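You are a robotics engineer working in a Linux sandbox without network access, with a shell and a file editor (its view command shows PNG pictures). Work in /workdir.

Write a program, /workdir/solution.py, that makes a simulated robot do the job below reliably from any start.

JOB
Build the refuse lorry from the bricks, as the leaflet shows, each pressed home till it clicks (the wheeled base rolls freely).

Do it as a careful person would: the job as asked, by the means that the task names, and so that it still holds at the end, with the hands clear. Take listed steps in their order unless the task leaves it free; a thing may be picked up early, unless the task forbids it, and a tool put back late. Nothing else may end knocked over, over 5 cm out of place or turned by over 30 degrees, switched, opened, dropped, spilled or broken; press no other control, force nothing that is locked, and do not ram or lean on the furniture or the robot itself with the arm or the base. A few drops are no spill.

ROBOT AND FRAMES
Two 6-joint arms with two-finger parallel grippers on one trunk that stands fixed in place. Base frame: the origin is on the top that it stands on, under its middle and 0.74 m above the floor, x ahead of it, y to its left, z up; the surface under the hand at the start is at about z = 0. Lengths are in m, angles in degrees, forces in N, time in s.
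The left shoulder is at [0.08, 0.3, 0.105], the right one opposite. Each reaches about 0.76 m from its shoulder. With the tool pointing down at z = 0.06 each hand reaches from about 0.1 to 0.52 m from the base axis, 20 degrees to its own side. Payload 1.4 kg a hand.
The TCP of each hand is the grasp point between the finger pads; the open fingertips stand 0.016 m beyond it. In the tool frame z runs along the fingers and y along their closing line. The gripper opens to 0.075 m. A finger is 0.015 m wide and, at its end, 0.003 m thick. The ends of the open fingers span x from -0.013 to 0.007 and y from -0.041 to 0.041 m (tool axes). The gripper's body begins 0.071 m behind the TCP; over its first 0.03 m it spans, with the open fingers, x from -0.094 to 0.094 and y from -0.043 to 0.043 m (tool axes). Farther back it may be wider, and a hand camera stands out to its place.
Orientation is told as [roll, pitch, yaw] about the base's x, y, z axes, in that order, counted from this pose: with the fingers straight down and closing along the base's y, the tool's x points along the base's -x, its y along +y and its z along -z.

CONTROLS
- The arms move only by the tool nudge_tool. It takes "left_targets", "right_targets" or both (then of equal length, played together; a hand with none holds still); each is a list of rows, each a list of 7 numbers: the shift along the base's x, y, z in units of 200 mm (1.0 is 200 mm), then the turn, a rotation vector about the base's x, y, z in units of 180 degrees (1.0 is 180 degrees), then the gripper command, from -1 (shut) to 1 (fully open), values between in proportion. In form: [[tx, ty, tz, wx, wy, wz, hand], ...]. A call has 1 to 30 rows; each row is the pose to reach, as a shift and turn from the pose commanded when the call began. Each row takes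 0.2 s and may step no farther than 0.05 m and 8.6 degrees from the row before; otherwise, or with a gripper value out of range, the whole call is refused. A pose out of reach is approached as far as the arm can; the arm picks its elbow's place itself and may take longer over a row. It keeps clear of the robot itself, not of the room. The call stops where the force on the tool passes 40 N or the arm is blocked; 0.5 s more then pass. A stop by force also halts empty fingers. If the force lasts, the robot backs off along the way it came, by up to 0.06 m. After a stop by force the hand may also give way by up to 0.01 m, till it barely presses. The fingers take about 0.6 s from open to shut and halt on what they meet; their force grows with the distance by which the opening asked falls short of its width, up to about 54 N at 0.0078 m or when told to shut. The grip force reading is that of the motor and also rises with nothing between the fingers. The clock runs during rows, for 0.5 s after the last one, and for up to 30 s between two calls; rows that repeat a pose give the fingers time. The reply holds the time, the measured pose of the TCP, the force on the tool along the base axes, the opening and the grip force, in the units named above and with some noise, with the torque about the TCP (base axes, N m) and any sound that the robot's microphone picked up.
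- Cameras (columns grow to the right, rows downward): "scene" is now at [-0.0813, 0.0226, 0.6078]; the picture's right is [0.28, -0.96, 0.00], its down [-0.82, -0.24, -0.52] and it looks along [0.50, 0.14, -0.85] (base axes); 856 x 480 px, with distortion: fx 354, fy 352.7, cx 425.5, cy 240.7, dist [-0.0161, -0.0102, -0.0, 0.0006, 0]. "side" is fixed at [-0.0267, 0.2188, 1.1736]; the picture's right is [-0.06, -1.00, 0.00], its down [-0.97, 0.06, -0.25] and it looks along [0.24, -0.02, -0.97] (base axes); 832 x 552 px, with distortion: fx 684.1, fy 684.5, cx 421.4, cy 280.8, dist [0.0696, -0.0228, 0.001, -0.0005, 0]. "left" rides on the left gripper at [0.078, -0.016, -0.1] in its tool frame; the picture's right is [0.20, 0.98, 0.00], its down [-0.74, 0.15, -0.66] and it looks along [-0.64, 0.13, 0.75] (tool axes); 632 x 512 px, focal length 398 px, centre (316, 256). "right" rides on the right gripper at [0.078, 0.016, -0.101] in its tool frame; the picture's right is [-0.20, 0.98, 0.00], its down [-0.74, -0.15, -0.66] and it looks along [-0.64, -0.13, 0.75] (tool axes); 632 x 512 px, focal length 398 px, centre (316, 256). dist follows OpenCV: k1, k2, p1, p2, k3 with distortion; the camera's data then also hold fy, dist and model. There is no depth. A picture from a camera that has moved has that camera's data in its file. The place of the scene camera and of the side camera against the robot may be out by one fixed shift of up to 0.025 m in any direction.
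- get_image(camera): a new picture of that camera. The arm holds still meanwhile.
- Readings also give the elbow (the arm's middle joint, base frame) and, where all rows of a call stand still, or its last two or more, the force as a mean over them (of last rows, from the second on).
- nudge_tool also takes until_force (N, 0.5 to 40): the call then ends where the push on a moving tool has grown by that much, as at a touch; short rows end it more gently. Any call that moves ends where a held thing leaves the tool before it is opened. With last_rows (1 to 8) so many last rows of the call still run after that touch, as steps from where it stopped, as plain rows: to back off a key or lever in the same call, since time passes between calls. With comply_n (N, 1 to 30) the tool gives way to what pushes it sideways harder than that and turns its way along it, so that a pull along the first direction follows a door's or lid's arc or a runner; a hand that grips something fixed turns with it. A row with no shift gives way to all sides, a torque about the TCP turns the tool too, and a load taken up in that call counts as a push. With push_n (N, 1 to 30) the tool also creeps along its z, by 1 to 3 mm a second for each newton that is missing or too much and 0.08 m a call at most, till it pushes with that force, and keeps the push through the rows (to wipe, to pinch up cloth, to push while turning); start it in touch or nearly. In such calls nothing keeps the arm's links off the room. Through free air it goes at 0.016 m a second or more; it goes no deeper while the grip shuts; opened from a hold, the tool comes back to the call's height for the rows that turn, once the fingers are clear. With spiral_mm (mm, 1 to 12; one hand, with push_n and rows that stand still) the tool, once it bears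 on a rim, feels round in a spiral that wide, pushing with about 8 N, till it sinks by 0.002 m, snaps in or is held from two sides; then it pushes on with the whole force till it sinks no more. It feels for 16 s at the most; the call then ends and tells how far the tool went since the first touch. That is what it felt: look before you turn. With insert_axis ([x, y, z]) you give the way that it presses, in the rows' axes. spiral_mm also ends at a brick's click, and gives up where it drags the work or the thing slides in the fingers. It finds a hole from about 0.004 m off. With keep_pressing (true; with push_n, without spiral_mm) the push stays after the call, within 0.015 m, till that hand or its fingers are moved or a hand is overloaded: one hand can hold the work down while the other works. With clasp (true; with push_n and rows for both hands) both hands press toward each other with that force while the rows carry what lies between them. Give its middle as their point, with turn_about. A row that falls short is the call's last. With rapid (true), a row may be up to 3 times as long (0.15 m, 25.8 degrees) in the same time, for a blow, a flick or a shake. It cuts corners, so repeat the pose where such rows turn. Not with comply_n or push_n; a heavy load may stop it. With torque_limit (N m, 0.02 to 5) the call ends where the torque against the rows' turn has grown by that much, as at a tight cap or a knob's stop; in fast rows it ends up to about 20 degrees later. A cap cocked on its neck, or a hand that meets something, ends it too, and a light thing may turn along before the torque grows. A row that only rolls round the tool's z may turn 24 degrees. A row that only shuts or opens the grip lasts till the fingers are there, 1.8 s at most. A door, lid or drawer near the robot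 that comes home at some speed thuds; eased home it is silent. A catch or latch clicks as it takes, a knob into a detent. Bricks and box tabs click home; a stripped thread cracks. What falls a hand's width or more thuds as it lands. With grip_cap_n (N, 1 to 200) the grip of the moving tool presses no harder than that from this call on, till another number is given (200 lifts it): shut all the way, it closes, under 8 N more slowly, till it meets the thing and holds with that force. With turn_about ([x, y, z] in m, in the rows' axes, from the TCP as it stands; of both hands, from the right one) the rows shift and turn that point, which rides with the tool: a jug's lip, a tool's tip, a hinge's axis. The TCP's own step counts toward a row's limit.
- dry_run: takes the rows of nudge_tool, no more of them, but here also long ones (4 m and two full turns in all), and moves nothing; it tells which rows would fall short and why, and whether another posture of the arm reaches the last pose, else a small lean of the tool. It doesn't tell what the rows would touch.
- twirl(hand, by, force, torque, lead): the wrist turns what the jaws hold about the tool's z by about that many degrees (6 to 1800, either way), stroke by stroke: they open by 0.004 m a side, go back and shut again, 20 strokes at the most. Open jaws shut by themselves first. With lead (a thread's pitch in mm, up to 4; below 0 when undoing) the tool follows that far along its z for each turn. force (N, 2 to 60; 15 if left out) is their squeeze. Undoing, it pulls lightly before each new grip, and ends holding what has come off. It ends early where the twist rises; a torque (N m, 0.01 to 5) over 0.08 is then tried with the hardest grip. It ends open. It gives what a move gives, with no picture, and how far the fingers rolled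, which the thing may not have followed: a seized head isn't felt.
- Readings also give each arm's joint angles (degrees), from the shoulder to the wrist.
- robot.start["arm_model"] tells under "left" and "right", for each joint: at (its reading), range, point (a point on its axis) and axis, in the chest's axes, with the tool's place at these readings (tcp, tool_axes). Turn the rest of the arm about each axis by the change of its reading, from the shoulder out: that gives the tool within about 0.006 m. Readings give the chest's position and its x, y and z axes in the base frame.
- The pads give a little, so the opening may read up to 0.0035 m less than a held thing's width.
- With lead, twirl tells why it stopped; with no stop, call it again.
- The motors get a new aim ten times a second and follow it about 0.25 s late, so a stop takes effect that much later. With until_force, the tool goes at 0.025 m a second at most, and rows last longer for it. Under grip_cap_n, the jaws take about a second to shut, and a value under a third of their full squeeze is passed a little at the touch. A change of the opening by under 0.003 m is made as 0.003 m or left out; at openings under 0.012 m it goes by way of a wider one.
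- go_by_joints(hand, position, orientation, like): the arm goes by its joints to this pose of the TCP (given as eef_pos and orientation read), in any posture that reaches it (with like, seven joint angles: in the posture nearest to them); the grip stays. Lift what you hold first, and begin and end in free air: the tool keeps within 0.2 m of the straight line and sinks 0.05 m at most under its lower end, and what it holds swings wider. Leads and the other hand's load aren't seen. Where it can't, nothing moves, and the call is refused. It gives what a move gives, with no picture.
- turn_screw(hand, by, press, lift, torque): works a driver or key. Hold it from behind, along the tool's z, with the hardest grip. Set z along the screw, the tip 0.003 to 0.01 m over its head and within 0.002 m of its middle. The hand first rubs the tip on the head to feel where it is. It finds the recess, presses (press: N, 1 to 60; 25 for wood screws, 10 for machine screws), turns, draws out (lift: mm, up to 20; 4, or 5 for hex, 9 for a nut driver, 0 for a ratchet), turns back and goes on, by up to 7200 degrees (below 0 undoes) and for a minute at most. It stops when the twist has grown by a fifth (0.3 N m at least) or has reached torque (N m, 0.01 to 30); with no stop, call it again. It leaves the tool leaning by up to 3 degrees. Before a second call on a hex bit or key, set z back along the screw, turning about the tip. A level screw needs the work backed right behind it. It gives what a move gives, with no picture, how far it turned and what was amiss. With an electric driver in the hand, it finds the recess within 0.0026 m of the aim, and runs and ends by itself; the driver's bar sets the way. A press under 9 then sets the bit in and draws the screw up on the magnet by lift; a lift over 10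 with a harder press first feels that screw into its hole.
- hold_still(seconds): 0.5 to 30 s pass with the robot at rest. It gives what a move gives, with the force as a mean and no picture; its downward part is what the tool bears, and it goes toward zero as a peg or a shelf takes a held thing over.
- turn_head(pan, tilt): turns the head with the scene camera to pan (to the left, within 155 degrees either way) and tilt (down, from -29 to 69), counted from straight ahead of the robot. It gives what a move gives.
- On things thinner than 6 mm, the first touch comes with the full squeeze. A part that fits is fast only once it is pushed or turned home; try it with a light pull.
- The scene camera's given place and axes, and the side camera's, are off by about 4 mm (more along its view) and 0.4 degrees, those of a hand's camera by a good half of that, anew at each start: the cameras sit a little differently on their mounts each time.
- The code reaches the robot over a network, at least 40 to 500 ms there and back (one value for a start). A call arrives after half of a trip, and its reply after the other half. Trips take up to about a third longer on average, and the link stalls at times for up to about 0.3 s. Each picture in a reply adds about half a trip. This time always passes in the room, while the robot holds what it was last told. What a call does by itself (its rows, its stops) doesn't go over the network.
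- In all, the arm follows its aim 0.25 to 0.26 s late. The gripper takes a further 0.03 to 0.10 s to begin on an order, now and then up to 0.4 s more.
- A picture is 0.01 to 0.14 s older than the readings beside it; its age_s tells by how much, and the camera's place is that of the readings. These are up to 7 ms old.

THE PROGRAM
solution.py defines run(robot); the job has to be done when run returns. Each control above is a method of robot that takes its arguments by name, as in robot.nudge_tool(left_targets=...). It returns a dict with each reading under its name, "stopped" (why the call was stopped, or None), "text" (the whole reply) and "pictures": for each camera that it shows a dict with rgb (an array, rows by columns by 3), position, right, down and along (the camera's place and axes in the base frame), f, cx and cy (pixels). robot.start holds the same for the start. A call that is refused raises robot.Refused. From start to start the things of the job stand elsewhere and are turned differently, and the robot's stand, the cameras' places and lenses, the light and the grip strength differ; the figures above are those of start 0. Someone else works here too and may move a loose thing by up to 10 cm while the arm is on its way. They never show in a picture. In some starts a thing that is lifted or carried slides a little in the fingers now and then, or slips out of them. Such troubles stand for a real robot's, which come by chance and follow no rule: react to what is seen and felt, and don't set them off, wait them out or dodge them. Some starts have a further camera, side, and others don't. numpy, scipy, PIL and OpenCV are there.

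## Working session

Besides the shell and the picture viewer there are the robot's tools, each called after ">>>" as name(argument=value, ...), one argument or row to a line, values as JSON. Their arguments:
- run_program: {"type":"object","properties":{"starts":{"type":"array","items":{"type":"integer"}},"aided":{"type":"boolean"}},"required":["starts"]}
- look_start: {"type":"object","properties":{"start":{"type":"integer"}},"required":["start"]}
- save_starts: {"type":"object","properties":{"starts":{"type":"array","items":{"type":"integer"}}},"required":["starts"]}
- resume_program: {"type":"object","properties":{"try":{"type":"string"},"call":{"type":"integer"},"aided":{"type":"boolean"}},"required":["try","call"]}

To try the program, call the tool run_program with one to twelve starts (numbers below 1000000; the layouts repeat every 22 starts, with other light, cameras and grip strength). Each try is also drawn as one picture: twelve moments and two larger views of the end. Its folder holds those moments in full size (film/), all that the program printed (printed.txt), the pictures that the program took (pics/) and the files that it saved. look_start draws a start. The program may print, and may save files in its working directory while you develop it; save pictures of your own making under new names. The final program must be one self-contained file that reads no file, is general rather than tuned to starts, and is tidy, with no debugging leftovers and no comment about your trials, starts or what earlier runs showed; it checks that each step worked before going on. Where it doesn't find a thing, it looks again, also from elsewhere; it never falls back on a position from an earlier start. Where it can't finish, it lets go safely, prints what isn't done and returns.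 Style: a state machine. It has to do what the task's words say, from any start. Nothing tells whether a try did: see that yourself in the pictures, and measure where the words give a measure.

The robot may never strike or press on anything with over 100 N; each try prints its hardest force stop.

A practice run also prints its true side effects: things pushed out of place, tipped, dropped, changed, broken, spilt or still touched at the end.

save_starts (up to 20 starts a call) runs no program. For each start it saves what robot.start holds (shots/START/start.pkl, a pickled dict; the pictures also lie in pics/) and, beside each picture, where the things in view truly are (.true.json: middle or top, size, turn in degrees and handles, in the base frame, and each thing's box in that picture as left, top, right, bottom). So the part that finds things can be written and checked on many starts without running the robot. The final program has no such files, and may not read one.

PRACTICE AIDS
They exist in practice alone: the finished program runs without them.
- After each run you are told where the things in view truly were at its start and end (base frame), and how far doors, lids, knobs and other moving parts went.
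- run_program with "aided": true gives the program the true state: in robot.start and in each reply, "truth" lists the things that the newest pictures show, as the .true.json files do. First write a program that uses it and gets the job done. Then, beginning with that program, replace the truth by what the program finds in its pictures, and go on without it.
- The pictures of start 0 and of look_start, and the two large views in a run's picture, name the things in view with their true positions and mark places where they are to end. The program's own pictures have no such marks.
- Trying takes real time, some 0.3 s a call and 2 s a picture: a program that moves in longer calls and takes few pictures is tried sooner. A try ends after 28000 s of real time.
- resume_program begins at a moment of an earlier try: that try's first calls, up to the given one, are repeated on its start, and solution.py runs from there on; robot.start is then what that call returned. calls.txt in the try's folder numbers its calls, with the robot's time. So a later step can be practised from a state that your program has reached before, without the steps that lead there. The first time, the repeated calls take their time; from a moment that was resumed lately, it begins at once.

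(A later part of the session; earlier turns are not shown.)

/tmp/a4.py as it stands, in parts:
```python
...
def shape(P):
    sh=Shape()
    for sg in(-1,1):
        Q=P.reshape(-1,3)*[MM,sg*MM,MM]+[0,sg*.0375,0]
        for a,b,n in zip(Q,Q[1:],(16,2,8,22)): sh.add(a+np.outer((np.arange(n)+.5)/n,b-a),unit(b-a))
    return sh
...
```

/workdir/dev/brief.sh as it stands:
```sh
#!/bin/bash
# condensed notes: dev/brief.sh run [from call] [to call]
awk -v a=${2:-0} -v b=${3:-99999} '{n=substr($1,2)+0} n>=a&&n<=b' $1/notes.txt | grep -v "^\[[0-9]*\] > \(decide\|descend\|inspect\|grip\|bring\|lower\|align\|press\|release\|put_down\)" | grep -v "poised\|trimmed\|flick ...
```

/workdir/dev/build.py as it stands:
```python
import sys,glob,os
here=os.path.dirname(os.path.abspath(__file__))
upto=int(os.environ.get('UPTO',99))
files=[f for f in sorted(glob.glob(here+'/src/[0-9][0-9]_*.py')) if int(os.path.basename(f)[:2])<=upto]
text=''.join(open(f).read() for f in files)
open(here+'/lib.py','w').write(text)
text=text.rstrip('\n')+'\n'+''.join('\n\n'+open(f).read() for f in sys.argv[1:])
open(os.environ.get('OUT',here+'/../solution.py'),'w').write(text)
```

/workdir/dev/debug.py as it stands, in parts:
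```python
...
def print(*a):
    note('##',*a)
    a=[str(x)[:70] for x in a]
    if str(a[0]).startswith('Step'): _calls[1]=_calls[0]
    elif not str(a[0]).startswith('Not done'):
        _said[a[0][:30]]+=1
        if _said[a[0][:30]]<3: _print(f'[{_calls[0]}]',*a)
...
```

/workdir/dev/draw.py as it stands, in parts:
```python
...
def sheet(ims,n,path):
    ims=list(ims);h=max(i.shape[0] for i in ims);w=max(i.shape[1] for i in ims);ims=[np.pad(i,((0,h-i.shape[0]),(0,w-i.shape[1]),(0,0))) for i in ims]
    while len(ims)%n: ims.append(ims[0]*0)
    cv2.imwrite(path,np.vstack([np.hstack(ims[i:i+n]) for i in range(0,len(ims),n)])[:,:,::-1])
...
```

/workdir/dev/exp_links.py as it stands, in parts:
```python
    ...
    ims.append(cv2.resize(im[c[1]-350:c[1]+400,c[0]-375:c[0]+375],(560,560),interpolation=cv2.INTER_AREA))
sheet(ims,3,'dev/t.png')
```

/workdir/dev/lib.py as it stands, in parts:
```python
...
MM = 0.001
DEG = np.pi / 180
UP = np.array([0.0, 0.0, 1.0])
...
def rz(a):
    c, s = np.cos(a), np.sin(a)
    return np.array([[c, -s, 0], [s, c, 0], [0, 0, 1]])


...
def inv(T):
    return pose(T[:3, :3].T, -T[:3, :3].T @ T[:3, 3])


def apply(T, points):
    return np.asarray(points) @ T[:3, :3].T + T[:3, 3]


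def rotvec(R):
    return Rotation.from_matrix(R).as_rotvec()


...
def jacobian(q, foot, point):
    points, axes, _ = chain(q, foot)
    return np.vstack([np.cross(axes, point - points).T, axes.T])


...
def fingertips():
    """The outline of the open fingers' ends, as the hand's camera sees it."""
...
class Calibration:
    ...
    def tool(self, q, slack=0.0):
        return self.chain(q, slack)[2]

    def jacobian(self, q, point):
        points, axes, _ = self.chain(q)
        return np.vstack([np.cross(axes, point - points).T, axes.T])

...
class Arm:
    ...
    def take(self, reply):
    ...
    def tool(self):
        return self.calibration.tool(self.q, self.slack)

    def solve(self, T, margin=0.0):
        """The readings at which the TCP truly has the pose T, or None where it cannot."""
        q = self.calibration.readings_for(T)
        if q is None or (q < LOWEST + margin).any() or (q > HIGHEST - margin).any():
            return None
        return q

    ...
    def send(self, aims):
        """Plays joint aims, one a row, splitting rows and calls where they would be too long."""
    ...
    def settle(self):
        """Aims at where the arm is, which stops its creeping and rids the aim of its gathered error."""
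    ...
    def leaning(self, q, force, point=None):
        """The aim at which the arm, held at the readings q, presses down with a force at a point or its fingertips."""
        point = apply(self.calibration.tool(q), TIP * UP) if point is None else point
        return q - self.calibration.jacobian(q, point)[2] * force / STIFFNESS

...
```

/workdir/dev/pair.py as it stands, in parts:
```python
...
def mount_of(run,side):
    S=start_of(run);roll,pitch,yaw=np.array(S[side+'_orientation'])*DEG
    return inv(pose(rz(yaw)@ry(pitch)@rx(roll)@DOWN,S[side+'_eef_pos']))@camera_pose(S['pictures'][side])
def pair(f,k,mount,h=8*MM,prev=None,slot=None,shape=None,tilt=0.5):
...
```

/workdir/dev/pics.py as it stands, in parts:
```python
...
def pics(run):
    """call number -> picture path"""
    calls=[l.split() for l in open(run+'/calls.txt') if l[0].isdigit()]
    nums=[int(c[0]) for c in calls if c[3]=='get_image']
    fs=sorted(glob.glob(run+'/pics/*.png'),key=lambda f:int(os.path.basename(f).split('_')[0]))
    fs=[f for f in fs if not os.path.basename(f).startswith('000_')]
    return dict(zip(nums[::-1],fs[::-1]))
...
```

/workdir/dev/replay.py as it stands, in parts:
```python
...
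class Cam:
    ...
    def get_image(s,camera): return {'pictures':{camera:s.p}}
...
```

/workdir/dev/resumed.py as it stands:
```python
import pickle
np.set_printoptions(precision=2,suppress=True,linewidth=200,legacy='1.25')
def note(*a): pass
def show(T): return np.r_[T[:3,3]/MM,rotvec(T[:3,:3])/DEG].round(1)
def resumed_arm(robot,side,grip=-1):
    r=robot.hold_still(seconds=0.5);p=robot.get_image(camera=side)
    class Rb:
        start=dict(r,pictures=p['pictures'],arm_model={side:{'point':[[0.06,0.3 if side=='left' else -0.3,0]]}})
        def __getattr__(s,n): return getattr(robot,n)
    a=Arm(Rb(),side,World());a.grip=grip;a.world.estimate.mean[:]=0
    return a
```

```bash
cd /workdir; cat > /tmp/p1.py <<'E'
import sys;sys.path.insert(0,'/workdir/dev');from pair import *
np.set_printoptions(precision=2,suppress=True,linewidth=200)
run=sys.argv[1];k=int(sys.argv[2]);side=sys.argv[3];base=sys.argv[4]
fs=sorted(glob.glob(run+'/pics/*.png'),key=lambda f:int(os.path.basename(f).split('_')[0]));fs=[f for f in fs if not os.path.basename(f).startswith('000_') and side in f]
fs=fs[-int(sys.argv[5]):]
m=mount_of(base,side);r=None;r0=None
for f in fs:
    r=pair(f,k,m,h=3*MM,prev=r and r[:2],tilt=2)
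    r0=r0 or r
    T=r[5];P=inv(r0[2].seen)@r[2].seen
    print(os.path.basename(f),np.r_[T[:3,3]/MM,rotvec(T[:3,:3])/DEG],round(r[1].score,2),round(r[2].score,2),'part in hand',np.r_[P[:3,3]/MM,rotvec(P[:3,:3])/DEG])
E
ls runs/036_start23/pics | head -50 | tr '\n' ' '; python3 /tmp/p1.py runs/036_start23 0 left runs/034_start23 16
```

```text
160_left.json 160_left.png 162_left.json 162_left.png 165_left.json 165_left.png 167_left.json 167_left.png 169_left.json 169_left.png 171_left.json 171_left.png 173_left.json 173_left.png 176_left.json 176_left.png 178_left.json 178_left.png 180_left.json 180_left.png 182_left.json 182_left.png 184_left.json 184_left.png 186_left.json 186_left.png 188_left.json 188_left.png 190_left.json 190_left.png 192_left.json 192_left.png 194_left.json 194_left.png 162_left.png [ 0.03 -0.13  3.95 -0.49 -0.87 -0.24] 0.87 0.82 part in hand [0. 0. 0. 0. 0. 0.]
165_left.png [ 0.02 -0.11  3.19 -0.58 -0.65 -0.18] 0.86 0.83 part in hand [-0.03  0.   -0.01  0.01  0.02  0.02]
167_left.png [ 0.05 -0.04  0.44 -1.   -0.37 -0.2 ] 0.87 0.82 part in hand [-0.04  0.08  0.03  0.06  0.07  0.  ]
169_left.png [ 0.06 -0.07  0.43 -1.02 -0.34 -0.2 ] 0.86 0.82 part in hand [-0.04  0.05  0.04  0.05  0.07 -0.  ]
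171_left.png [ 0.06 -0.07  0.42 -1.   -0.33 -0.17] 0.86 0.81 part in hand [-0.04  0.06  0.04  0.05  0.06  0.02]
173_left.png [ 0.05 -0.08  0.41 -1.01 -0.32 -0.19] 0.87 0.82 part in hand [-0.04  0.05  0.04  0.04  0.07 -0.  ]
176_left.png [ 0.05 -0.1   0.41 -1.02 -0.33 -0.19] 0.87 0.81 part in hand [-0.04  0.04  0.04  0.04  0.06  0.  ]
178_left.png [ 0.05 -0.1   0.41 -1.   -0.33 -0.19] 0.87 0.82 part in hand [-0.04  0.05  0.04  0.06  0.06  0.  ]
180_left.png [ 0.05 -0.1   0.41 -0.98 -0.32 -0.19] 0.87 0.82 part in hand [-0.04  0.05  0.05  0.06  0.06 -0.  ]
182_left.png [ 0.05 -0.1   0.41 -0.98 -0.32 -0.18] 0.87 0.82 part in hand [-0.04  0.05  0.05  0.07  0.05  0.01]
184_left.png [ 0.05 -0.11  0.4  -0.98 -0.32 -0.19] 0.87 0.82 part in hand [-0.04  0.05  0.05  0.06  0.06  0.  ]
186_left.png [ 0.05 -0.11  0.39 -0.96 -0.34 -0.19] 0.87 0.82 part in hand [-0.04  0.05  0.06  0.08  0.05 -0.  ]
188_left.png [ 0.05 -0.12  0.38 -0.96 -0.33 -0.21] 0.87 0.82 part in hand [-0.04  0.04  0.05  0.06  0.06 -0.02]
190_left.png [ 0.02 -0.09  0.34 -0.9  -0.27 -0.18] 0.86 0.81 part in hand [-0.04  0.07  0.07  0.05  0.03  0.03]
192_left.png [ 0.02 -0.1   0.31 -0.88 -0.27 -0.16] 0.87 0.81 part in hand [-0.04  0.06  0.08  0.05  0.03  0.03]
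194_left.png [ 0.01 -0.11  0.32 -0.86 -0.3  -0.17] 0.86 0.81 part in hand [-0.04  0.06  0.08  0.06  0.02  0.03]
```

```bash
cd /workdir; cat > /tmp/z.py <<'E'
import sys;sys.path.insert(0,'/workdir/dev');from pics import *
ims=[]
for a in sys.argv[1:]:
    run,n,x0,y0,x1,y1=a.split(',');P=pics('runs/'+run);im=cv2.imread(P[int(n)])[int(y0):int(y1),int(x0):int(x1),::-1]
    s=740/im.shape[1];im=cv2.resize((255*(im/255.)**0.75).astype(np.uint8),None,fx=s,fy=s,interpolation=cv2.INTER_CUBIC);cv2.putText(im,run[4:]+' '+n,(5,20),0,0.7,(255,0,0),2);ims.append(im)
sheet(ims,2,'dev/t.png')
E
python3 /tmp/z.py 034_start33,591,130,0,500,300 034_start33,645,130,0,500,300 034_start35,569,130,0,500,300 034_start35,601,130,0,500,300
```

```text
(no output)
```

View /workdir/dev/t.png

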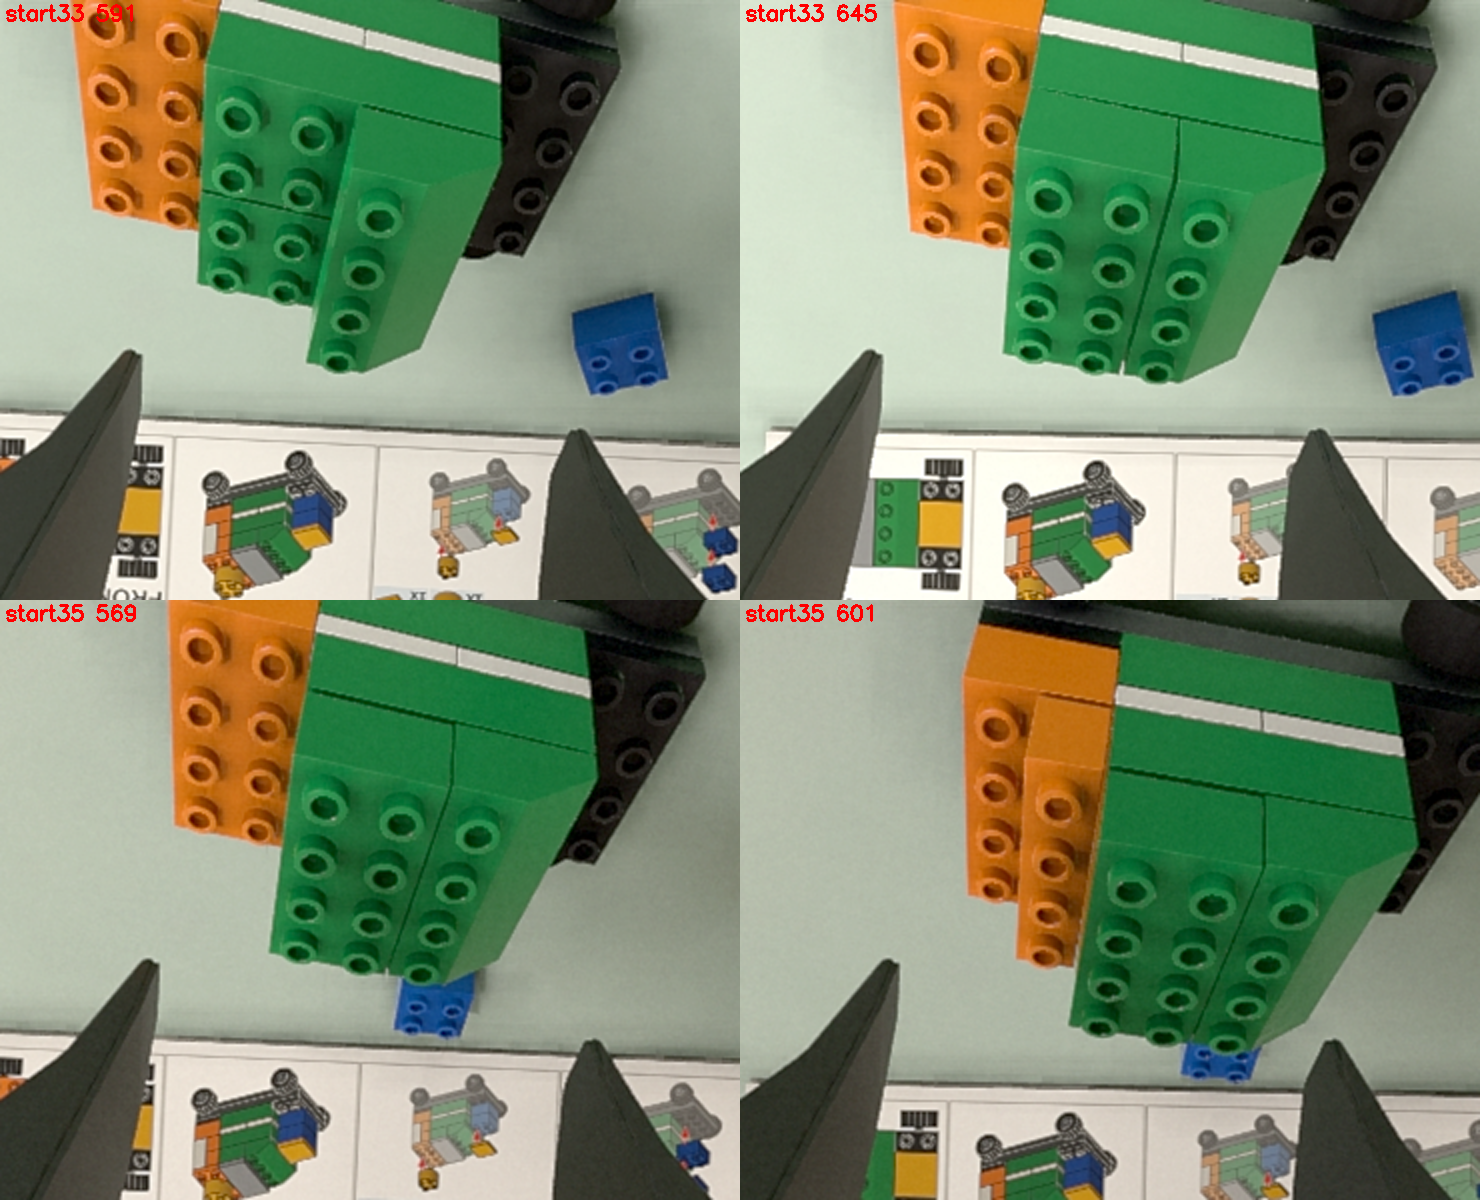

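```bash
cd /workdir; cat > /tmp/e0.py <<'E'
def setup(robot,side):
    a=resumed_arm(robot,side);a.last=[];take=a.take
    def take2(r):
        a.last+=[l[7:] for l in r.get('text','').split('\n') if 'heard' in l]
        return take(r)
    a.take=take2;a.settle();a.q0=a.q.copy()
    def say(tag,pic=True):
        if pic: robot.get_image(camera=side)
        print(tag,a.force,(a.q-a.q0)/DEG,a.last);a.last=[]
    return a,say
E
cat > /tmp/e2.py <<'E'
def run(robot):
    a,say=setup(robot,'left')
    q=a.q+[0,0.8*DEG,0,0,0,0]
    a.send([a.leaning(q,f) for f in (4,6,8,8,14,20,20,20,24,28,28,28,32,35,37,37,37)]);say(37)
    c=apply(a.tool(),24*MM*UP);J=a.calibration.jacobian(a.q,c);axis=rz(a.q[0])[:,1]
    turn=np.linalg.solve(J,np.r_[0,0,0,axis]);print(turn)
    for d in (-1,-1.5,-2,-2.5,-3,-3.5,-4,-2,0,1,2):
        a.send([a.leaning(q,37)+turn*d*DEG]*4);say(d)
    a.send([a.leaning(q,20)]*3+[q]*3);say('off')
E
python3 dev/build.py dev/resumed.py /tmp/e0.py /tmp/e2.py
```

```text
(no output)
```

>>> resume_program(
  try="runs/034_start23",
  call=129,
)

```text
start 23: the program ran to its end; ended at 283 s after 29 calls; force stops 0; side effects: lorry is still touched; picture: runs/037_start23/film.png
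truly, at the start (base frame, m): dark grey wheeled base middle [0.312, 0.204, 0.018], turned -79.0 degrees; green two-by-four brick middle [0.472, 0.394, 0.012], turned 81.0 degrees; green two-by-four brick middle [0.368, -0.266, 0.012], turned -136.0 degrees; black two-by-four building plate middle [0.497, -0.07, 0.005], turned 36.0 degrees; black two-by-four building plate middle [0.334, -0.006, 0.005], turned 175.0 degrees; orange two-by-four brick middle [0.439, 0.04, 0.012], turned -11.0 degrees; white two-by-four building plate middle [0.66, 0.659, 0.005], turned 67.0 degrees; white two-by-four building plate middle [0.321, 0.693, 0.005], turned 170.0 degrees; green two-by-four brick middle [0.416, 0.67, 0.012], turned 62.0 degrees; green two-by-four brick middle [0.189, 0.637, 0.012], turned -4.0 degrees; green two-by-four sloped brick middle [0.223, -0.148, 0.012], turned 93.0 degrees; green two-by-four brick middle [0.131, -0.052, 0.012], turned -127.0 degrees; orange one-by-four brick middle [0.184, 0.358, 0.012], turned -43.0 degrees; orange one-by-four brick middle [0.58, 0.57, 0.012], turned -118.0 degrees; white one-by-four window frame middle [0.409, 0.34, 0.021], turned -120.0 degrees; grey two-by-four building tile middle [0.28, 0.382, 0.003], turned 155.0 degrees
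truly, at the end (base frame, m): dark grey wheeled base middle [0.341, 0.209, 0.018], turned -108.0 degrees; green two-by-four brick middle [0.472, 0.394, 0.012], turned 81.0 degrees; green two-by-four brick middle [0.368, -0.266, 0.012], turned -136.0 degrees; black two-by-four building plate middle [0.497, -0.07, 0.005], turned 36.0 degrees; black two-by-four building plate middle [0.334, -0.006, 0.005], turned 175.0 degrees; orange two-by-four brick middle [0.439, 0.04, 0.012], turned -11.0 degrees; white two-by-four building plate middle [0.66, 0.659, 0.005], turned 67.0 degrees; white two-by-four building plate middle [0.321, 0.693, 0.005], turned 170.0 degrees; green two-by-four brick middle [0.416, 0.67, 0.012], turned 62.0 degrees; green two-by-four brick middle [0.326, 0.214, 0.044], turned -108.0 degrees; green two-by-four sloped brick middle [0.223, -0.148, 0.012], turned 93.0 degrees; green two-by-four brick middle [0.131, -0.052, 0.012], turned -127.0 degrees; orange one-by-four brick middle [0.184, 0.358, 0.012], turned -43.0 degrees; orange one-by-four brick middle [0.58, 0.57, 0.012], turned -118.0 degrees; white one-by-four window frame middle [0.409, 0.34, 0.021], turned -120.0 degrees; grey two-by-four building tile middle [0.28, 0.382, 0.003], turned 155.0 degrees
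37 [-0.4 -0.2 31.5] [-0.06  1.64  0.51 -0.68  0.67  0.06] []
[ 0.    1.01 -1.08  1.07 -0.   -0.  ]
-1 [-0.1  0.8 32.7] [-0.06  0.83  1.4  -1.56  0.63  0.06] ['click']
-1.5 [-0.8  0.  31.8] [ 0.01  0.53  1.74 -1.9   0.62 -0.01] []
-2 [ 0.1  0.7 32.3] [-0.05  0.07  2.27 -2.48  0.69  0.05] []
-2.5 [-0.1  0.3 31.5] [-0.01 -0.64  3.07 -3.27  0.66  0.01] []
-3 [-0.8 -0.1 32.7] [-0.04 -1.12  3.61 -3.82  0.73  0.04] []
-3.5 [-1.   0.6 32.3] [-0.01 -1.58  4.12 -4.37  0.71  0.01] []
-4 [-1.   0.2 33.4] [ 0.02 -1.95  4.54 -4.83  0.69 -0.02] []
-2 [-4.6  1.6 32.3] [-0.11 -1.18  3.46 -4.02  0.82  0.01] []
0 [-3.1  1.5 32.2] [-0.05  1.09  1.1  -1.53  0.84 -0.04] []
1 [-2.8  1.3 31.7] [-0.12  1.76  0.42 -0.82  0.87 -0.08] []
2 [-2.2  1.  31.5] [-0.09  3.16 -1.04  0.74  0.86 -0.2 ] []
off [-0.5  0.7  0.1] [-0.07  1.27 -0.26  0.16  0.66 -0.13] []
```

```bash
cd /workdir; python3 /tmp/p1.py runs/037_start23 0 left runs/034_start23 14
```

```text
162_left.png [ 0.03 -0.13  3.95 -0.49 -0.87 -0.24] 0.87 0.82 part in hand [0. 0. 0. 0. 0. 0.]
165_left.png [ 0.05 -0.04  0.43 -1.   -0.36 -0.22] 0.86 0.82 part in hand [-0.04  0.08  0.03  0.08  0.07 -0.01]
167_left.png [ 0.06 -0.07  0.25 -0.34 -0.32 -0.22] 0.87 0.82 part in hand [-0.04  0.04  0.04  0.03  0.07 -0.01]
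169_left.png [ 0.06 -0.06  0.18  0.04 -0.34 -0.23] 0.87 0.82 part in hand [-0.04  0.04  0.05  0.04  0.07 -0.02]
171_left.png [ 0.03  0.1   0.12  0.37 -0.34 -0.21] 0.86 0.82 part in hand [-0.05  0.06  0.09 -0.08  0.05  0.  ]
173_left.png [ 0.01  0.38 -0.    0.92 -0.35 -0.2 ] 0.86 0.79 part in hand [-0.06  0.12  0.13 -0.29  0.02  0.02]
175_left.png [ 0.04  0.57 -0.07  1.28 -0.28 -0.16] 0.86 0.78 part in hand [-0.04  0.18  0.15 -0.42  0.01  0.03]
178_left.png [ 0.03  0.77 -0.14  1.63 -0.25 -0.15] 0.85 0.73 part in hand [-0.04  0.24  0.17 -0.53 -0.02  0.04]
180_left.png [-0.03  0.07  0.12  0.16 -0.09 -0.1 ] 0.85 0.79 part in hand [-0.09 -0.57  0.54 -2.44  0.13  0.09]
182_left.png [-0.03 -0.12  0.06 -0.41 -0.09 -0.1 ] 0.85 0.79 part in hand [-0.08 -0.58  0.56 -2.3   0.12  0.12]
184_left.png [-0.04 -0.76 -0.13 -2.61 -0.13 -0.06] 0.87 0.72 part in hand [-0.1  -0.61  0.54 -2.16  0.04  0.26]
186_left.png [-0.04  0.05  0.12  0.22 -0.08 -0.02] 0.86 0.82 part in hand [-0.08  0.39  0.82  1.4   0.09  0.32]
188_left.png [-0.07 -0.35  0.   -1.05 -0.06  0.  ] 0.87 0.78 part in hand [-0.08  0.38  0.78  1.54  0.08  0.36]
190_left.png [-0.08 -0.05  0.01 -0.3  -0.08 -0.02] 0.87 0.8 part in hand [-0.09  0.44  0.91  1.46  0.09  0.35]
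```

```bash
cd /workdir
echo == 14; dev/brief.sh runs/034_start14 885 935; echo == 43; dev/brief.sh runs/034_start43 440 470;  dev/brief.sh runs/034_start43 820 860; echo == 25;  dev/brief.sh runs/034_start25 560 600; echo == 42; dev/brief.sh runs/034_start42 200 500 | head -60
```

```text
== 14
[886] down [-0.1 -1.1 -0.   0.3  0.1  0.1] [ 0.  -0.4  2.5]
[889] held 0.0306 0.82 [-1.   0.8 -1.   0.7 -0.4 -0.2]
[891]   over [-0.15 -0.42  1.66 -1.17  0.23  0.35] (0.87, 0.87, 0.75)
   (4 aligns) [900]   align [ 0.18 -0.    0.14] h 3.3 [ 0.5 -0.3] (0.73, 0.76, 0.31) (-0.46, 0.2)
[902]   touch [-0.4 -0.   2.2 -0.5 -1.  -0.2] [-1.9 -1.   3.6] (-0.42, 0.1) [ 0.02 -0.58 -0.04  0.1  -0.24  0.01]
[903]   lean 20 False [ 1.4  0.7 19.9] [-0.01  0.6   0.08 -0.17  0.37  0.02]
[904]   lean 28 False [-0.1 -0.1 25.6] [ 0.08  0.9   0.51 -0.21  0.48  0.12]
[905]   lean 35 False [ 0.6  0.8 30.6] [ 0.16  1.28  0.41 -0.08  0.52  0.02]
[907]   hard [-0.  -0.3 -1.1 -0.8 -0.7  0. ] False (0.75, 0.71, 0.25)
[912] ## press: the lorry is not where it was (0.35, 0.59, 0.34)
[912] > recover 68
[918]    nudge_tool ['heard: click']
[918] put [ 12.    6.3 -35.   -1.    0.9  -0.1] [-1.9  0.4 25.8]
[919]    nudge_tool ['heard: click']
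[919] !! nudge_tool ['t: 1504.6', "left joints allow a turn about the tool's z of: [120.0, -120.0]", 'heard: click', 'stops so far: 1, the hardest at 
[919] ## put_down: the left arm fell short: stopped in row 2 (left hand): the force on the tool passed its limit at 40 N (the readings are from after 
[919] > recover 69
[923] > search 70
== 43
[440] held 0.0624 0.83 [ 0.4  1.2 -0.4  0.5 -0.  -0. ]
[442]   over [ 0.95 -0.04  0.42 -0.39  0.05 -0.16] (0.83, 0.81, 0.91)
[444]   over [-0.32  0.03  0.02 -0.06  0.03 -0.21] (0.82, 0.81, 0.91)
   (6 aligns) [457]   align [-0.04  0.17 -0.09] h 5.5 [ 1.  -0.9] (0.84, 0.8, 0.91) (0.08, -0.01)
[459]   touch [-0.1  0.2  3.1 -0.1 -0.9  0.1] [-2.3  0.2  2.2] (0.01, -0.01) [ 0.1  -0.89  0.25 -0.23 -0.06 -0.02]
[460]    nudge_tool ['heard: click']
[460]   lean 20 True [-0.2  0.2 19.3] [-0.04  0.26  0.37 -0.63  0.1  -0.06]
[462]   hard [-0.1  0.2  2.5 -0.2 -0.8 -0. ] True (0.84, 0.81, 0.91)
[466]   inspect 0.85 (0.33, 0.84, 0.64) 329 True
[466] ## stands proud
[466] ## Step 5: the green 2x4 brick is home.
[466] > reach 41 right green 2x4 brick [ 0.22 -0.19 77.36] tilt 0 w 0.064 to [  0.18  -0.   129.03]
   (8 aligns) [835]   align [-0.14  0.43  0.01] h 5.1 [-0.3 -0.2] (0.55, 0.69, 0.58) (-0.25, 0.17)
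[837]   touch [ 0.9 -0.2 -0.3 -1.5  0.2  0.1] [-0.7  0.8  0.3] (-0.47, 0.18) [-0.07 -0.38  0.11 -0.07 -0.01  0.02]
[838]   lean 20 False [-0.4  0.7 16.9] [-0.05  0.81  0.38 -0.79 -0.5  -0.07]
[839]   lean 28 False [-1.9  0.3 22.4] [ 0.04  0.93  0.56 -1.02 -0.62 -0.06]
[840]   lean 35 False [-1.   0.5 27.3] [ 0.12  1.61  0.86 -1.11 -0.73 -0.06]
[842]   hard [ 0.9  0.3 -4.7 -1.6  0.5 -0. ] False (0.52, 0.74, 0.44)
   (1 aligns) [848] ## align: the lorry is not where it was (0.41, 0.74, 0.46)
[848] > recover 65
[852]    nudge_tool ['heard: pop']
[855] put [ 1.5 -1.9  1.9  0.   0.1  0.2] [-0.1 -0.5  0.8]
[858] > reach 66 left window frame [  0.21   0.58 -27.45] tilt 0 w 0.064 to None
== 25
[561]   over [-0.05  0.24  0.12 -0.32 -0.33 -0.11] (0.8, 0.82, 0.92)
   (3 aligns) [568]   align [ 0.22  0.09 -0.11] h 4.4 [ 0.8 -0.2] (0.78, 0.83, 0.77) (0.01, 0.0)
[570]   touch [-0.1  0.2  3.4 -0.3 -0.2  0.2] [-0.6  0.   4.2] (0.0, 0.0) [-0.02 -0.89  0.02  0.04  0.02 -0.03]
[571]   lean 20 False [ 0.8 -0.3 21.3] [-0.02  0.26  0.04 -0.2   0.    0.02]
[572]   lean 28 False [ 0.   0.8 27. ] [ 0.02  0.58  0.37 -0.55  0.03 -0.02]
[573]   lean 35 False [-0.8  0.2 31.4] [ 0.02  1.09  0.74 -0.63  0.08 -0.01]
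[575]   hard [-0.   0.2  0.2 -0.5 -0.1  0.2] False (0.76, 0.81, 0.62)
   (2 aligns) [586] ## align: the lorry is not where it was (0.38, 0.83, 0.77)
[586] > recover 44
[591] ## put_down: there is no room for the green 2x4 brick
[591] > recover 45
[597]    nudge_tool ['heard: pop']
[597] put [  6.3  -5.2 -51.8  -0.6  -0.9  -0.1] [-1.4 -3.  35.6]
[598]    nudge_tool ['heard: click']
[598] !! nudge_tool ['t: 893.7', "left joints allow a turn about the tool's z of: [90.0, -150.0]", 'heard: click', 'stops so far: 1, the hardest at 40
[598] ## put_down: the left arm fell short: stopped in row 1 (left hand): the force on the tool passed its limit at 40 N (the readings are from after 
[598] > recover 47
== 42
[202]   inspect 0.74 (0.79, 0.19, 0.11) 270 True
[202] ## Step 3: the black plate is home.
[202] > reach 24 left black plate [  0.11   0.   127.32] tilt 32 w 0.064 to [  0.27   0.06 -49.5 ]
[210] down [-1.7  1.4 -0.7 -0.3 -0.4 -0.8] [0.8 2.5 6. ]
[212] !! nudge_tool ['t: 439.1', "left joints allow a turn about the tool's z of: [220.0, -20.0]", 'stopped in row 5 (left hand): the held thing left 
[212] ## grip: the left arm fell short: stopped in row 5 (left hand): the held thing left the tool; the commanded pose is now the measured one
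[212] > recover 25
[213] ## The black plate has fallen.
[215] > search 25
[223] search: the left arm has no free way
[233] > reach 26 right black plate [  0.1   -0.   129.52] tilt 32 w 0.032 to [  0.19  -0.05 152.99]
[237] ## reach: the black plate is not where it was
[237] > recover 27
[240] > search 27
[243] > reach 27 right black plate [  0.1   -0.   129.48] tilt 24 w 0.032 to [  0.18   0.03 160.79]
[247] ## reach: the black plate is not where it was
[247] > recover 28
[250] > search 28
[253] > reach 28 right black plate [  0.1   -0.   129.28] tilt 16 w 0.032 to [  0.18  -0.   159.03]
[257] ## reach: the black plate is not where it was
[257] > recover 29
[260] > search 29
[355] > reach 40 right black plate [  0.1   -0.   129.88] tilt 24 w 0.032 to [  0.19  -0.05 152.99]
[361] ## reach: the black plate is not where it was
[361] > recover 40
[364] > search 40
[367] > reach 41 right black plate [  0.11  -0.   129.58] tilt 32 w 0.032 to [  0.19  -0.05 152.99]
[374] down [-1.1 -1.6  1.2  0.3  0.1  0.3] [ 2.6 -6.3  8.3]
[377] held 0.0307 0.66 [-0.  -0.2  1.3 -0.4  1.4  0.6]
[380] put [ 1.6 -0.9  0.9  0.1  0.3  0.1] [ 0.8 -0.9  2.4]
[383] > reach 42 left black plate [  0.19  -0.04 152.95] tilt 0 w 0.064 to None
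[392] down [ 0.7 -2.2  0.9 -0.  -0.3 -0.4] [-0.9  0.   4.4]
[395] held 0.0629 0.71 [-0.9  4.3  0.5  0.1 -0.1  0.2]
[397]   over [-0.74  0.16 -0.82  0.29  0.36  0.23] (0.77, 0.6, 0.89)
[399]   over [-0.01  0.26 -0.91  0.37  0.35  0.08] (0.79, 0.6, 0.89)
   (6 aligns) [412]   align [0.24 0.08 0.13] h 4.8 [ 0.8 -0.1] (0.79, 0.51, 0.64) (-0.05, 0.03)
[414]   touch [ 0.9 -0.   2.1 -0.2  0.6 -0.1] [-1.7  0.6  0.8] (-0.11, 0.05) [-0.   -0.7   0.13 -0.07  0.02 -0.03]
[415]   lean 20 False [-1.3  0.1 18.5] [-0.07  0.36  0.27 -0.48 -0.4  -0.02]
[416]   lean 28 False [-0.1 -1.1 23.9] [ 0.04  1.01  0.36 -0.64 -0.57 -0.02]
[417]   lean 35 False [-1.6  0.1 27.6] [-0.11  1.55  0.75 -0.85 -0.68  0.03]
[419]   hard [ 0.8 -0.1 -1.1 -0.6  0.7 -0.2] False (0.76, 0.54, 0.53)
```

```bash
cd /workdir; grep -E "touch|lean|hard|heard|came|inspect |##|reach" runs/034_start35/notes.txt | tail -42 | head -24 | cut -c1-130; cat > /tmp/e3.py <<'E'
def run(robot):
    a,say=setup(robot,SIDE)
    q=a.q+[0,0.8*DEG,0,0,0,0]
    p=apply(a.tool(),[4.5*MM,0,16*MM])
    for fs in ((4,6,8,8,14,20,20,20),(24,28,28,28),(32,35,35,35)):
        a.send([a.leaning(q,f,p) for f in fs]);say(fs[-1])
    c=apply(a.tool(),24*MM*UP);J=a.calibration.jacobian(a.q,c);R=rz(a.q[0])
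    pitch=np.linalg.solve(J,np.r_[0,0,0,R[:,1]]);roll=np.linalg.solve(J,np.r_[0,0,0,R[:,0]]);print(pitch,roll)
    hold=a.leaning(q,35,p)
    for d,e in ((-1,0),(-2,0),(-3,0),(0,0),(1,0),(2,0),(3,0),(0,0),(0,1),(0,2),(0,3),(0,0),(0,-1),(0,-2),(0,-3),(0,0)):
        a.send([hold+(pitch*d+roll*e)*DEG]*4);say((d,e))
    a.send([hold+pitch*d*DEG for d in [-4]*3+[4]*3]*5);say('many')
    print(robot.get_image(camera=SIDE)['text'])
    a.send([hold]*4);say(0)
    a.send([a.leaning(q,20)]*3+[q]*3);say('off')
SIDE='left'
E
sed -n 840,846p runs/034_start35/calls.txt; ls runs/034_start35/pics | tail -2
```

```text
[768]   inspect 0.77 (0.85, 0.28, 0.26) 269 True
[768] ## Step 8: the orange plate is home.
[768] > reach 57 left blue 2x2 brick [ 0.51  0.25 83.62] tilt 0 w 0.032 to None
[795]   touch [-1.2 -0.7  1.5 -0.7 -1.3  0.4] [-1.5  0.1  2.2] (-0.65, 0.07) [ 0.04 -0.52  0.11 -0.12 -0.06  0.01]
[796]   lean 20 False [-1.1 -0.6 16.6] [-0.12  0.56  0.5  -0.93  0.79  0.21]
[797]   lean 28 False [ 0.  -0.7 24.2] [-0.21  0.7   0.55 -1.07  1.23  0.3 ]
[798]   lean 35 False [-0.5  0.5 28.6] [-0.14  1.29  0.91 -1.34  2.01  0.22]
[800]   hard [-1.4 -0.3 -2.5 -1.1 -0.3  0.5] False (0.47, 0.69, 0.25)
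[804]   came along
[807] > inspect 59
[808]   inspect 0.73 (0.88, 0.37, 0.36) 120 False
[808] ## Step 9: the blue 2x2 brick is home.
[808] > reach 60 left blue 2x2 brick [ 0.49  0.45 61.52] tilt 8 w 0.032 to [ 0.33  0.48 34.19]
[823] > reach 60 left blue 2x2 brick [ 0.32  0.48 33.94] tilt 0 w 0.032 to None
[842]   touch [-0.9 -0.3  2.  -0.5  0.5  0.1] [-2.4 -0.2  2.5] (-0.16, 0.02) [ 0.02 -0.66  0.09  0.04 -0.11 -0.02]
[843]   lean 20 False [ 0.2 -0.8 17.5] [ 0.    0.9   0.19 -0.45  0.56  0.07]
[844]   lean 28 False [-0.2 -1.1 23.3] [ 0.06  1.    0.37 -0.63  0.6  -0.09]
[845]   lean 35 False [ 0.4 -0.5 29. ] [ 0.02  1.43  0.99 -0.96  0.66  0.02]
[847]   hard [-0.8 -0.4 -1.7 -0.9  0.3  0.1] False (0.62, 0.79, 0.43)
[851]   came along
[854] > inspect 62
[856]   inspect 0.74 (0.86, 0.21, 0.2) 165 True
[856] ## Step 9: the blue 2x2 brick is home.
[856] > reach 62 right yellow tile [ 0.14 -0.11 13.14] tilt 0 w 0.032 to [ 0.18 -0.   69.03]
840 1397.2 s get_image
841 1399.7 s nudge_tool
842 1399.9 s get_image
843 1403.0 s nudge_tool
844 1404.5 s nudge_tool
845 1406.3 s nudge_tool
846 1407.7 s nudge_tool
999_left.json
999_left.png
```

```bash
cd /workdir; python3 dev/build.py dev/resumed.py /tmp/e0.py /tmp/e3.py
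```

```text
(no output)
```

>>> resume_program(
  try="runs/034_start35",
  call=795,
)

```text
start 35: the program ran to its end; ended at 1386 s after 49 calls; force stops 0; side effects: lorry is still touched; picture: runs/038_start35/film.png
truly, at the start (base frame, m): dark grey wheeled base middle [0.326, 0.237, 0.018], turned -82.0 degrees; green two-by-four brick middle [0.091, 0.578, 0.012], turned 30.0 degrees; green two-by-four brick middle [0.206, 0.304, 0.012], turned 97.0 degrees; black two-by-four building plate middle [0.429, -0.018, 0.005], turned -152.0 degrees; black two-by-four building plate middle [0.377, -0.136, 0.005], turned -142.0 degrees; orange two-by-four brick middle [0.345, -0.236, 0.012], turned 171.0 degrees; white two-by-four building plate middle [0.591, 0.62, 0.005], turned 91.0 degrees; white two-by-four building plate middle [0.252, 0.397, 0.005], turned -13.0 degrees; green two-by-four brick middle [0.189, 0.588, 0.012], turned 152.0 degrees; green two-by-four brick middle [0.527, 0.536, 0.012], turned -42.0 degrees; green two-by-four sloped brick middle [0.136, 0.037, 0.012], turned 64.0 degrees; green two-by-four brick middle [0.219, 0.166, 0.012], turned 16.0 degrees; orange one-by-four brick middle [0.158, 0.455, 0.012], turned 51.0 degrees; orange one-by-four brick middle [0.299, 0.527, 0.012], turned 116.0 degrees; white one-by-four window frame middle [0.273, 0.618, 0.021], turned -174.0 degrees; grey two-by-four building tile middle [0.409, 0.477, 0.003], turned -6.0 degrees
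truly, at the end (base frame, m): dark grey wheeled base middle [0.355, 0.253, 0.02], turned -103.0 degrees; green two-by-four brick middle [0.371, 0.25, 0.045], turned -103.0 degrees; green two-by-four brick middle [0.372, 0.251, 0.071], turned -103.0 degrees; black two-by-four building plate middle [0.366, 0.3, 0.038], turned 167.0 degrees; black two-by-four building plate middle [0.345, 0.207, 0.04], turned 167.0 degrees; orange two-by-four brick middle [0.345, 0.207, 0.054], turned 167.0 degrees; white two-by-four building plate middle [0.359, 0.27, 0.058], turned 167.0 degrees; white two-by-four building plate middle [0.352, 0.238, 0.059], turned 167.0 degrees; green two-by-four brick middle [0.34, 0.258, 0.072], turned 77.0 degrees; green two-by-four brick middle [0.353, 0.239, 0.091], turned 167.0 degrees; green two-by-four sloped brick middle [0.36, 0.27, 0.091], turned 77.0 degrees; green two-by-four brick middle [0.34, 0.257, 0.045], turned 77.0 degrees; orange one-by-four brick middle [0.349, 0.215, 0.092], turned 167.0 degrees; orange one-by-four brick middle [0.348, 0.215, 0.073], turned -13.0 degrees; white one-by-four window frame middle [0.345, 0.2, 0.083], turned -13.0 degrees; grey two-by-four building tile middle [0.354, 0.239, 0.103], turned 167.0 degrees
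20 [-0.3 -0.6 19.5] [ 0.02  0.91  0.22 -0.72  1.21  0.06] []
28 [-0.3 -1.6 24.9] [ 0.08  0.84  0.68 -1.03  2.19  0.  ] []
35 [-0.3  0.1 29.5] [ 0.    1.47  0.8  -1.22  2.4   0.08] []
[-0.    0.99 -1.13  1.15  0.    0.  ] [-0.59 -0.04 -0.12  0.16  0.98  0.62]
(-1, 0) [ 0.5  0.2 30. ] [-0.04  0.73  1.64 -2.08  2.44  0.03] []
(-2, 0) [-0.3  0.2 30.5] [-0.03 -0.11  2.63 -3.09  2.45  0.13] ['click']
(-3, 0) [ 0.3 -0.1 29.6] [-0.   -0.79  3.45 -3.95  2.4   0.  ] ['click']
(0, 0) [-3.1  0.5 28.1] [-0.06  1.11  1.25 -1.73  2.67  0.04] ['pop']
(1, 0) [-1.7  0.4 28.2] [-0.    2.18 -0.04 -0.5   2.82  0.09] []
(2, 0) [-1.5  0.5 28.7] [ 0.03  3.08 -1.1   0.54  3.03  0.04] []
(3, 0) [-0.9  0.  29. ] [ 0.07  4.   -2.2   1.57  3.34  0.01] []
(0, 0) [ 1.3  0.2 31.3] [ 0.01  1.67  0.43 -1.08  3.34  0.09] []
(0, 1) [ 0.8  0.9 30.8] [-0.28  1.68  0.46 -1.12  3.34  0.08] []
(0, 2) [ 0.   1.6 28.7] [-0.65  1.67  0.47 -0.91  3.4   0.45] []
(0, 3) [-0.2  0.7 29.6] [-1.2   1.61  0.52 -0.81  3.42  1.  ] []
(0, 0) [ 0.1 -0.1 30.6] [-0.54  1.62  0.55 -0.95  3.4   0.64] []
(0, -1) [ 0.6 -0.9 30.5] [ 0.34  1.69  0.52 -1.24  3.22 -0.14] []
(0, -2) [ 0.5 -0.7 29.7] [ 1.06  1.6   0.65 -1.6   2.91 -0.97] []
(0, -3) [ 1.6 -0.1 30.9] [ 1.63  1.54  0.72 -1.85  2.72 -1.54] []
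(0, 0) [-0.8  1.1 29.8] [ 0.79  1.6   0.65 -1.69  2.88 -0.99] []
many [ 0.7 -1.3 29.8] [ 0.14  4.89 -3.39  2.21  5.31 -0.42] ['click, pop, click, click']
taken
0 [ 1.5  0.  30.3] [ 0.03  2.05 -0.1  -1.01  4.72 -0.49] []
off [-0.9  0.2 -1.3] [ 0.06  0.95 -0.47 -0.14  1.72 -0.47] []
```

```bash
cd /workdir; df -h /workdir | tail -1; du -sh runs | tail -1; cat dev/src/70_plans.py | sed -n 1,110p; cat dev/ed.py; sed -n 1,150p dev/src/10_geometry.py | grep -n "def \|class "
```

```text
/dev/vda        252G  6.3G   75G   8% /
4.4G	runs


# ---------------------------------------------------------------- planning where to grip and where to put down

class Grasp:
    """A pose of the tool over a thing's spot on the table; rest is how the thing is to lie when it is set down.

    With no width it is the pose in which the shut fingers press on the thing's top.
    """

    def __init__(self, tool, width, tips, rest, true=False):
        self.tool, self.width, self.tips, self.rest, self.true = tool, width, tips, rest, true
        self.opening = min(width + 16 * MM, OPENING) if width else 0.0


def off_middle(kind):
    """How far from a part's middle it is held for building, away from the camera's side.

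    A slim part is held clear of its neighbour. One that goes over an axle is held inside it, lest the lorry tip.
    """
    if kind.width < 20 * MM:
        return 1 * MM
    return -3.5 * MM * any(slot.kind is kind and slot.over_axle and kind.form != "round" for slot in LEAFLET)


def grasps(thing):
    """The ways to grip a thing, the plainest first. The true ones serve for building."""
    kind, found = thing.kind, []
    size = np.abs(thing.rest[:3, :3]) @ [kind.length, kind.width, kind.height]
    if kind.form == "round":
        size = np.minimum(size, kind.length)
    for quarter, tilt, offset in itertools.product(range(4), range(-48, 49, 8), (0, -1, 1)):
        free, width = size[:2] if quarter % 2 == 0 else size[1::-1]
        by_ends = width > kind.length - 1 * MM
        tips = 9 * MM if size[2] > 10 * MM and (by_ends or kind is not SLOPE) else 1.5 * MM
        along = offset * (free / 2 - 8 * MM)
        if kind is BASE:
            tips, along = max(19 * MM, thing.top() - 70 * MM), offset * 10 * MM
        elif by_ends and thing.upright() and (offset == tilt == 0 or kind.width < 20 * MM):
            along = off_middle(kind)
        across_studs = abs(thing.rest[1 - quarter % 2, 2]) > 0.1
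        if width < OPENING - 8 * MM and not across_studs and (offset == 0 or free > 20 * MM and kind is not BEACON):
            tip = (along, 0, tips + 7 * MM * abs(np.sin(tilt * DEG)))
            tool = flat(0, 0, quarter * np.pi / 2) @ pose(ry(tilt * DEG) @ DOWN, tip) @ shift(z=-TIP)
            true = by_ends and tilt == offset == 0 and thing.upright()
            found.append((abs(tilt) / 16 + 2 * abs(offset) + 0.4 * (not by_ends), Grasp(tool, width, tips, thing.rest, true)))
    return [grasp for _, grasp in sorted(found, key=lambda pair: pair[0])]


def next_grasps(thing):
    """The grasps that bring a part on: those for building or, if it has tumbled, those that turn it toward upright."""
    if thing.upright():
        return [grasp for grasp in grasps(thing) if grasp.true]
    found, lean = [], thing.lean()
    target = 90 * DEG if lean > 100 * DEG else 0.0
    for short, grasp, way in itertools.product((0, 10 * DEG), grasps(thing), (-1, 1)):
        turn = exp6(np.r_[0, 0, 0, grasp.tool[:3, 1] * way * (lean - target - short)])
        rest = thing.kind.resting((turn @ thing.rest)[:3, :3])
        balls = hand_balls(grasp.opening, "left")
        heights = apply(rest @ inv(thing.rest) @ grasp.tool, balls[:, :3])[:, 2] - balls[:, 3]
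        if abs(rest[2, 2] - np.cos(target + short)) < 0.01 and abs(rest[2, 0]) < 0.8 and heights.min() > 0:
            found.append(Grasp(grasp.tool, grasp.width, grasp.tips, rest))
    return found


def touches(thing, arm):
    """The ways to press the shut fingers on a thing's top, the plainest first."""
    found, spot = [], thing.spot()
    corners = np.array([(x, y, 16) for x in (-7, 7) for y in (-3, 3)]) * MM
    for pitch, roll, twist in itertools.product((30, 15, 0, -15, -30, -44, -57), range(-40, 41, 20), range(-110, 111, 55)):
        R = rz(bearing(spot[:3, 3] - arm.foot)) @ ry(pitch * DEG) @ rx(roll * DEG) @ rz(twist * DEG) @ DOWN
        tips = corners @ R.T
        lowest = np.average(tips, axis=0, weights=np.exp(-tips[:, 2] / (2 * MM)))
        tool = inv(spot) @ pose(R, spot[:3, 3] + thing.top() * UP - [*lowest[:2], tips[:, 2].min()])
        found.append((abs(pitch) + abs(roll) + abs(twist) / 10, Grasp(tool, 0.0, thing.top(), thing.rest)))
    return [grasp for _, grasp in sorted(found, key=lambda pair: pair[0])]


def rise_over(thing, grasp):
    return max(60 * MM, thing.top() + 20 * MM - grasp.tips)


class Errand:
    """An arm is to take a thing by a grasp and bring it to a spot on the table or, with none, into the lorry."""

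    def __init__(self, arm, thing, grasp, spot=None):
        self.arm, self.thing, self.grasp, self.spot = arm, thing, grasp, spot
        self.aim = None


class Planner:
    """Works out errands from the map."""

    ELBOW_ROOM = 35 * MM

    def __init__(self, world, builder):
        self.world, self.builder = world, builder
        self.site = None
        self.failures = []

    def failed_before(self, arm, T):
        return any(side == arm.side and np.abs(T - known)[:3, :3].max() < 0.1
                   and np.abs(T - known)[:3, 3].max() < 12 * MM for side, known in self.failures)

    def usable(self, arm, thing, candidates, spot=None, margin=3 * MM):
        """Those of the candidate grasps that an arm can come down to, with the thing at its own spot or another."""
        spot = thing.spot() if spot is None else spot
        if np.linalg.norm(spot[:3, 3] - arm.foot) > 0.8:
            return
        obstacles = arm.obstacles(margin, [thing])
def sub(f,a,b):
    f='dev/src/'+f if '/' not in f else f
    s=open(f).read();assert s.count(a)==1,(f,a,s.count(a));open(f,'w').write(s.replace(a,b))
def between_(f,a,b,new):
    """replace from the start of a up to (not including) b"""
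    f='dev/src/'+f if '/' not in f else f
    s=open(f).read();assert s.count(a)==1,(f,a,s.count(a));i=s.index(a);j=s.index(b,i+1) if b else len(s);open(f,'w').write(s[:i]+new+s[j:])
20:def rx(a):
25:def ry(a):
30:def rz(a):
35:def pose(rotation=None, place=(0, 0, 0)):
43:def shift(x=0.0, y=0.0, z=0.0):
47:def flat(x, y, yaw):
51:def flat_terms(T):
55:def inv(T):
59:def apply(T, points):
63:def rotvec(R):
67:def exp6(x):
71:def log6(T):
75:def adjoint(T):
84:def bearing(v):
88:def wrap(a, period=2 * np.pi):
92:def unit(v):
96:def between(A, B, t):
101:class Solid:
104:    def __init__(self, corners, planes=None):
110:    def moved(self, T):
114:    def distance(self, points):
118:    def hides(self, points, eye, grow):
125:def box(low, high):
130:def box_round(points, margin=0.0):
134:class Obstacles:
137:    def __init__(self, *groups):
141:    def distances(self, points):
144:    def distance(self, points):
147:    def clearances(self, balls):
```

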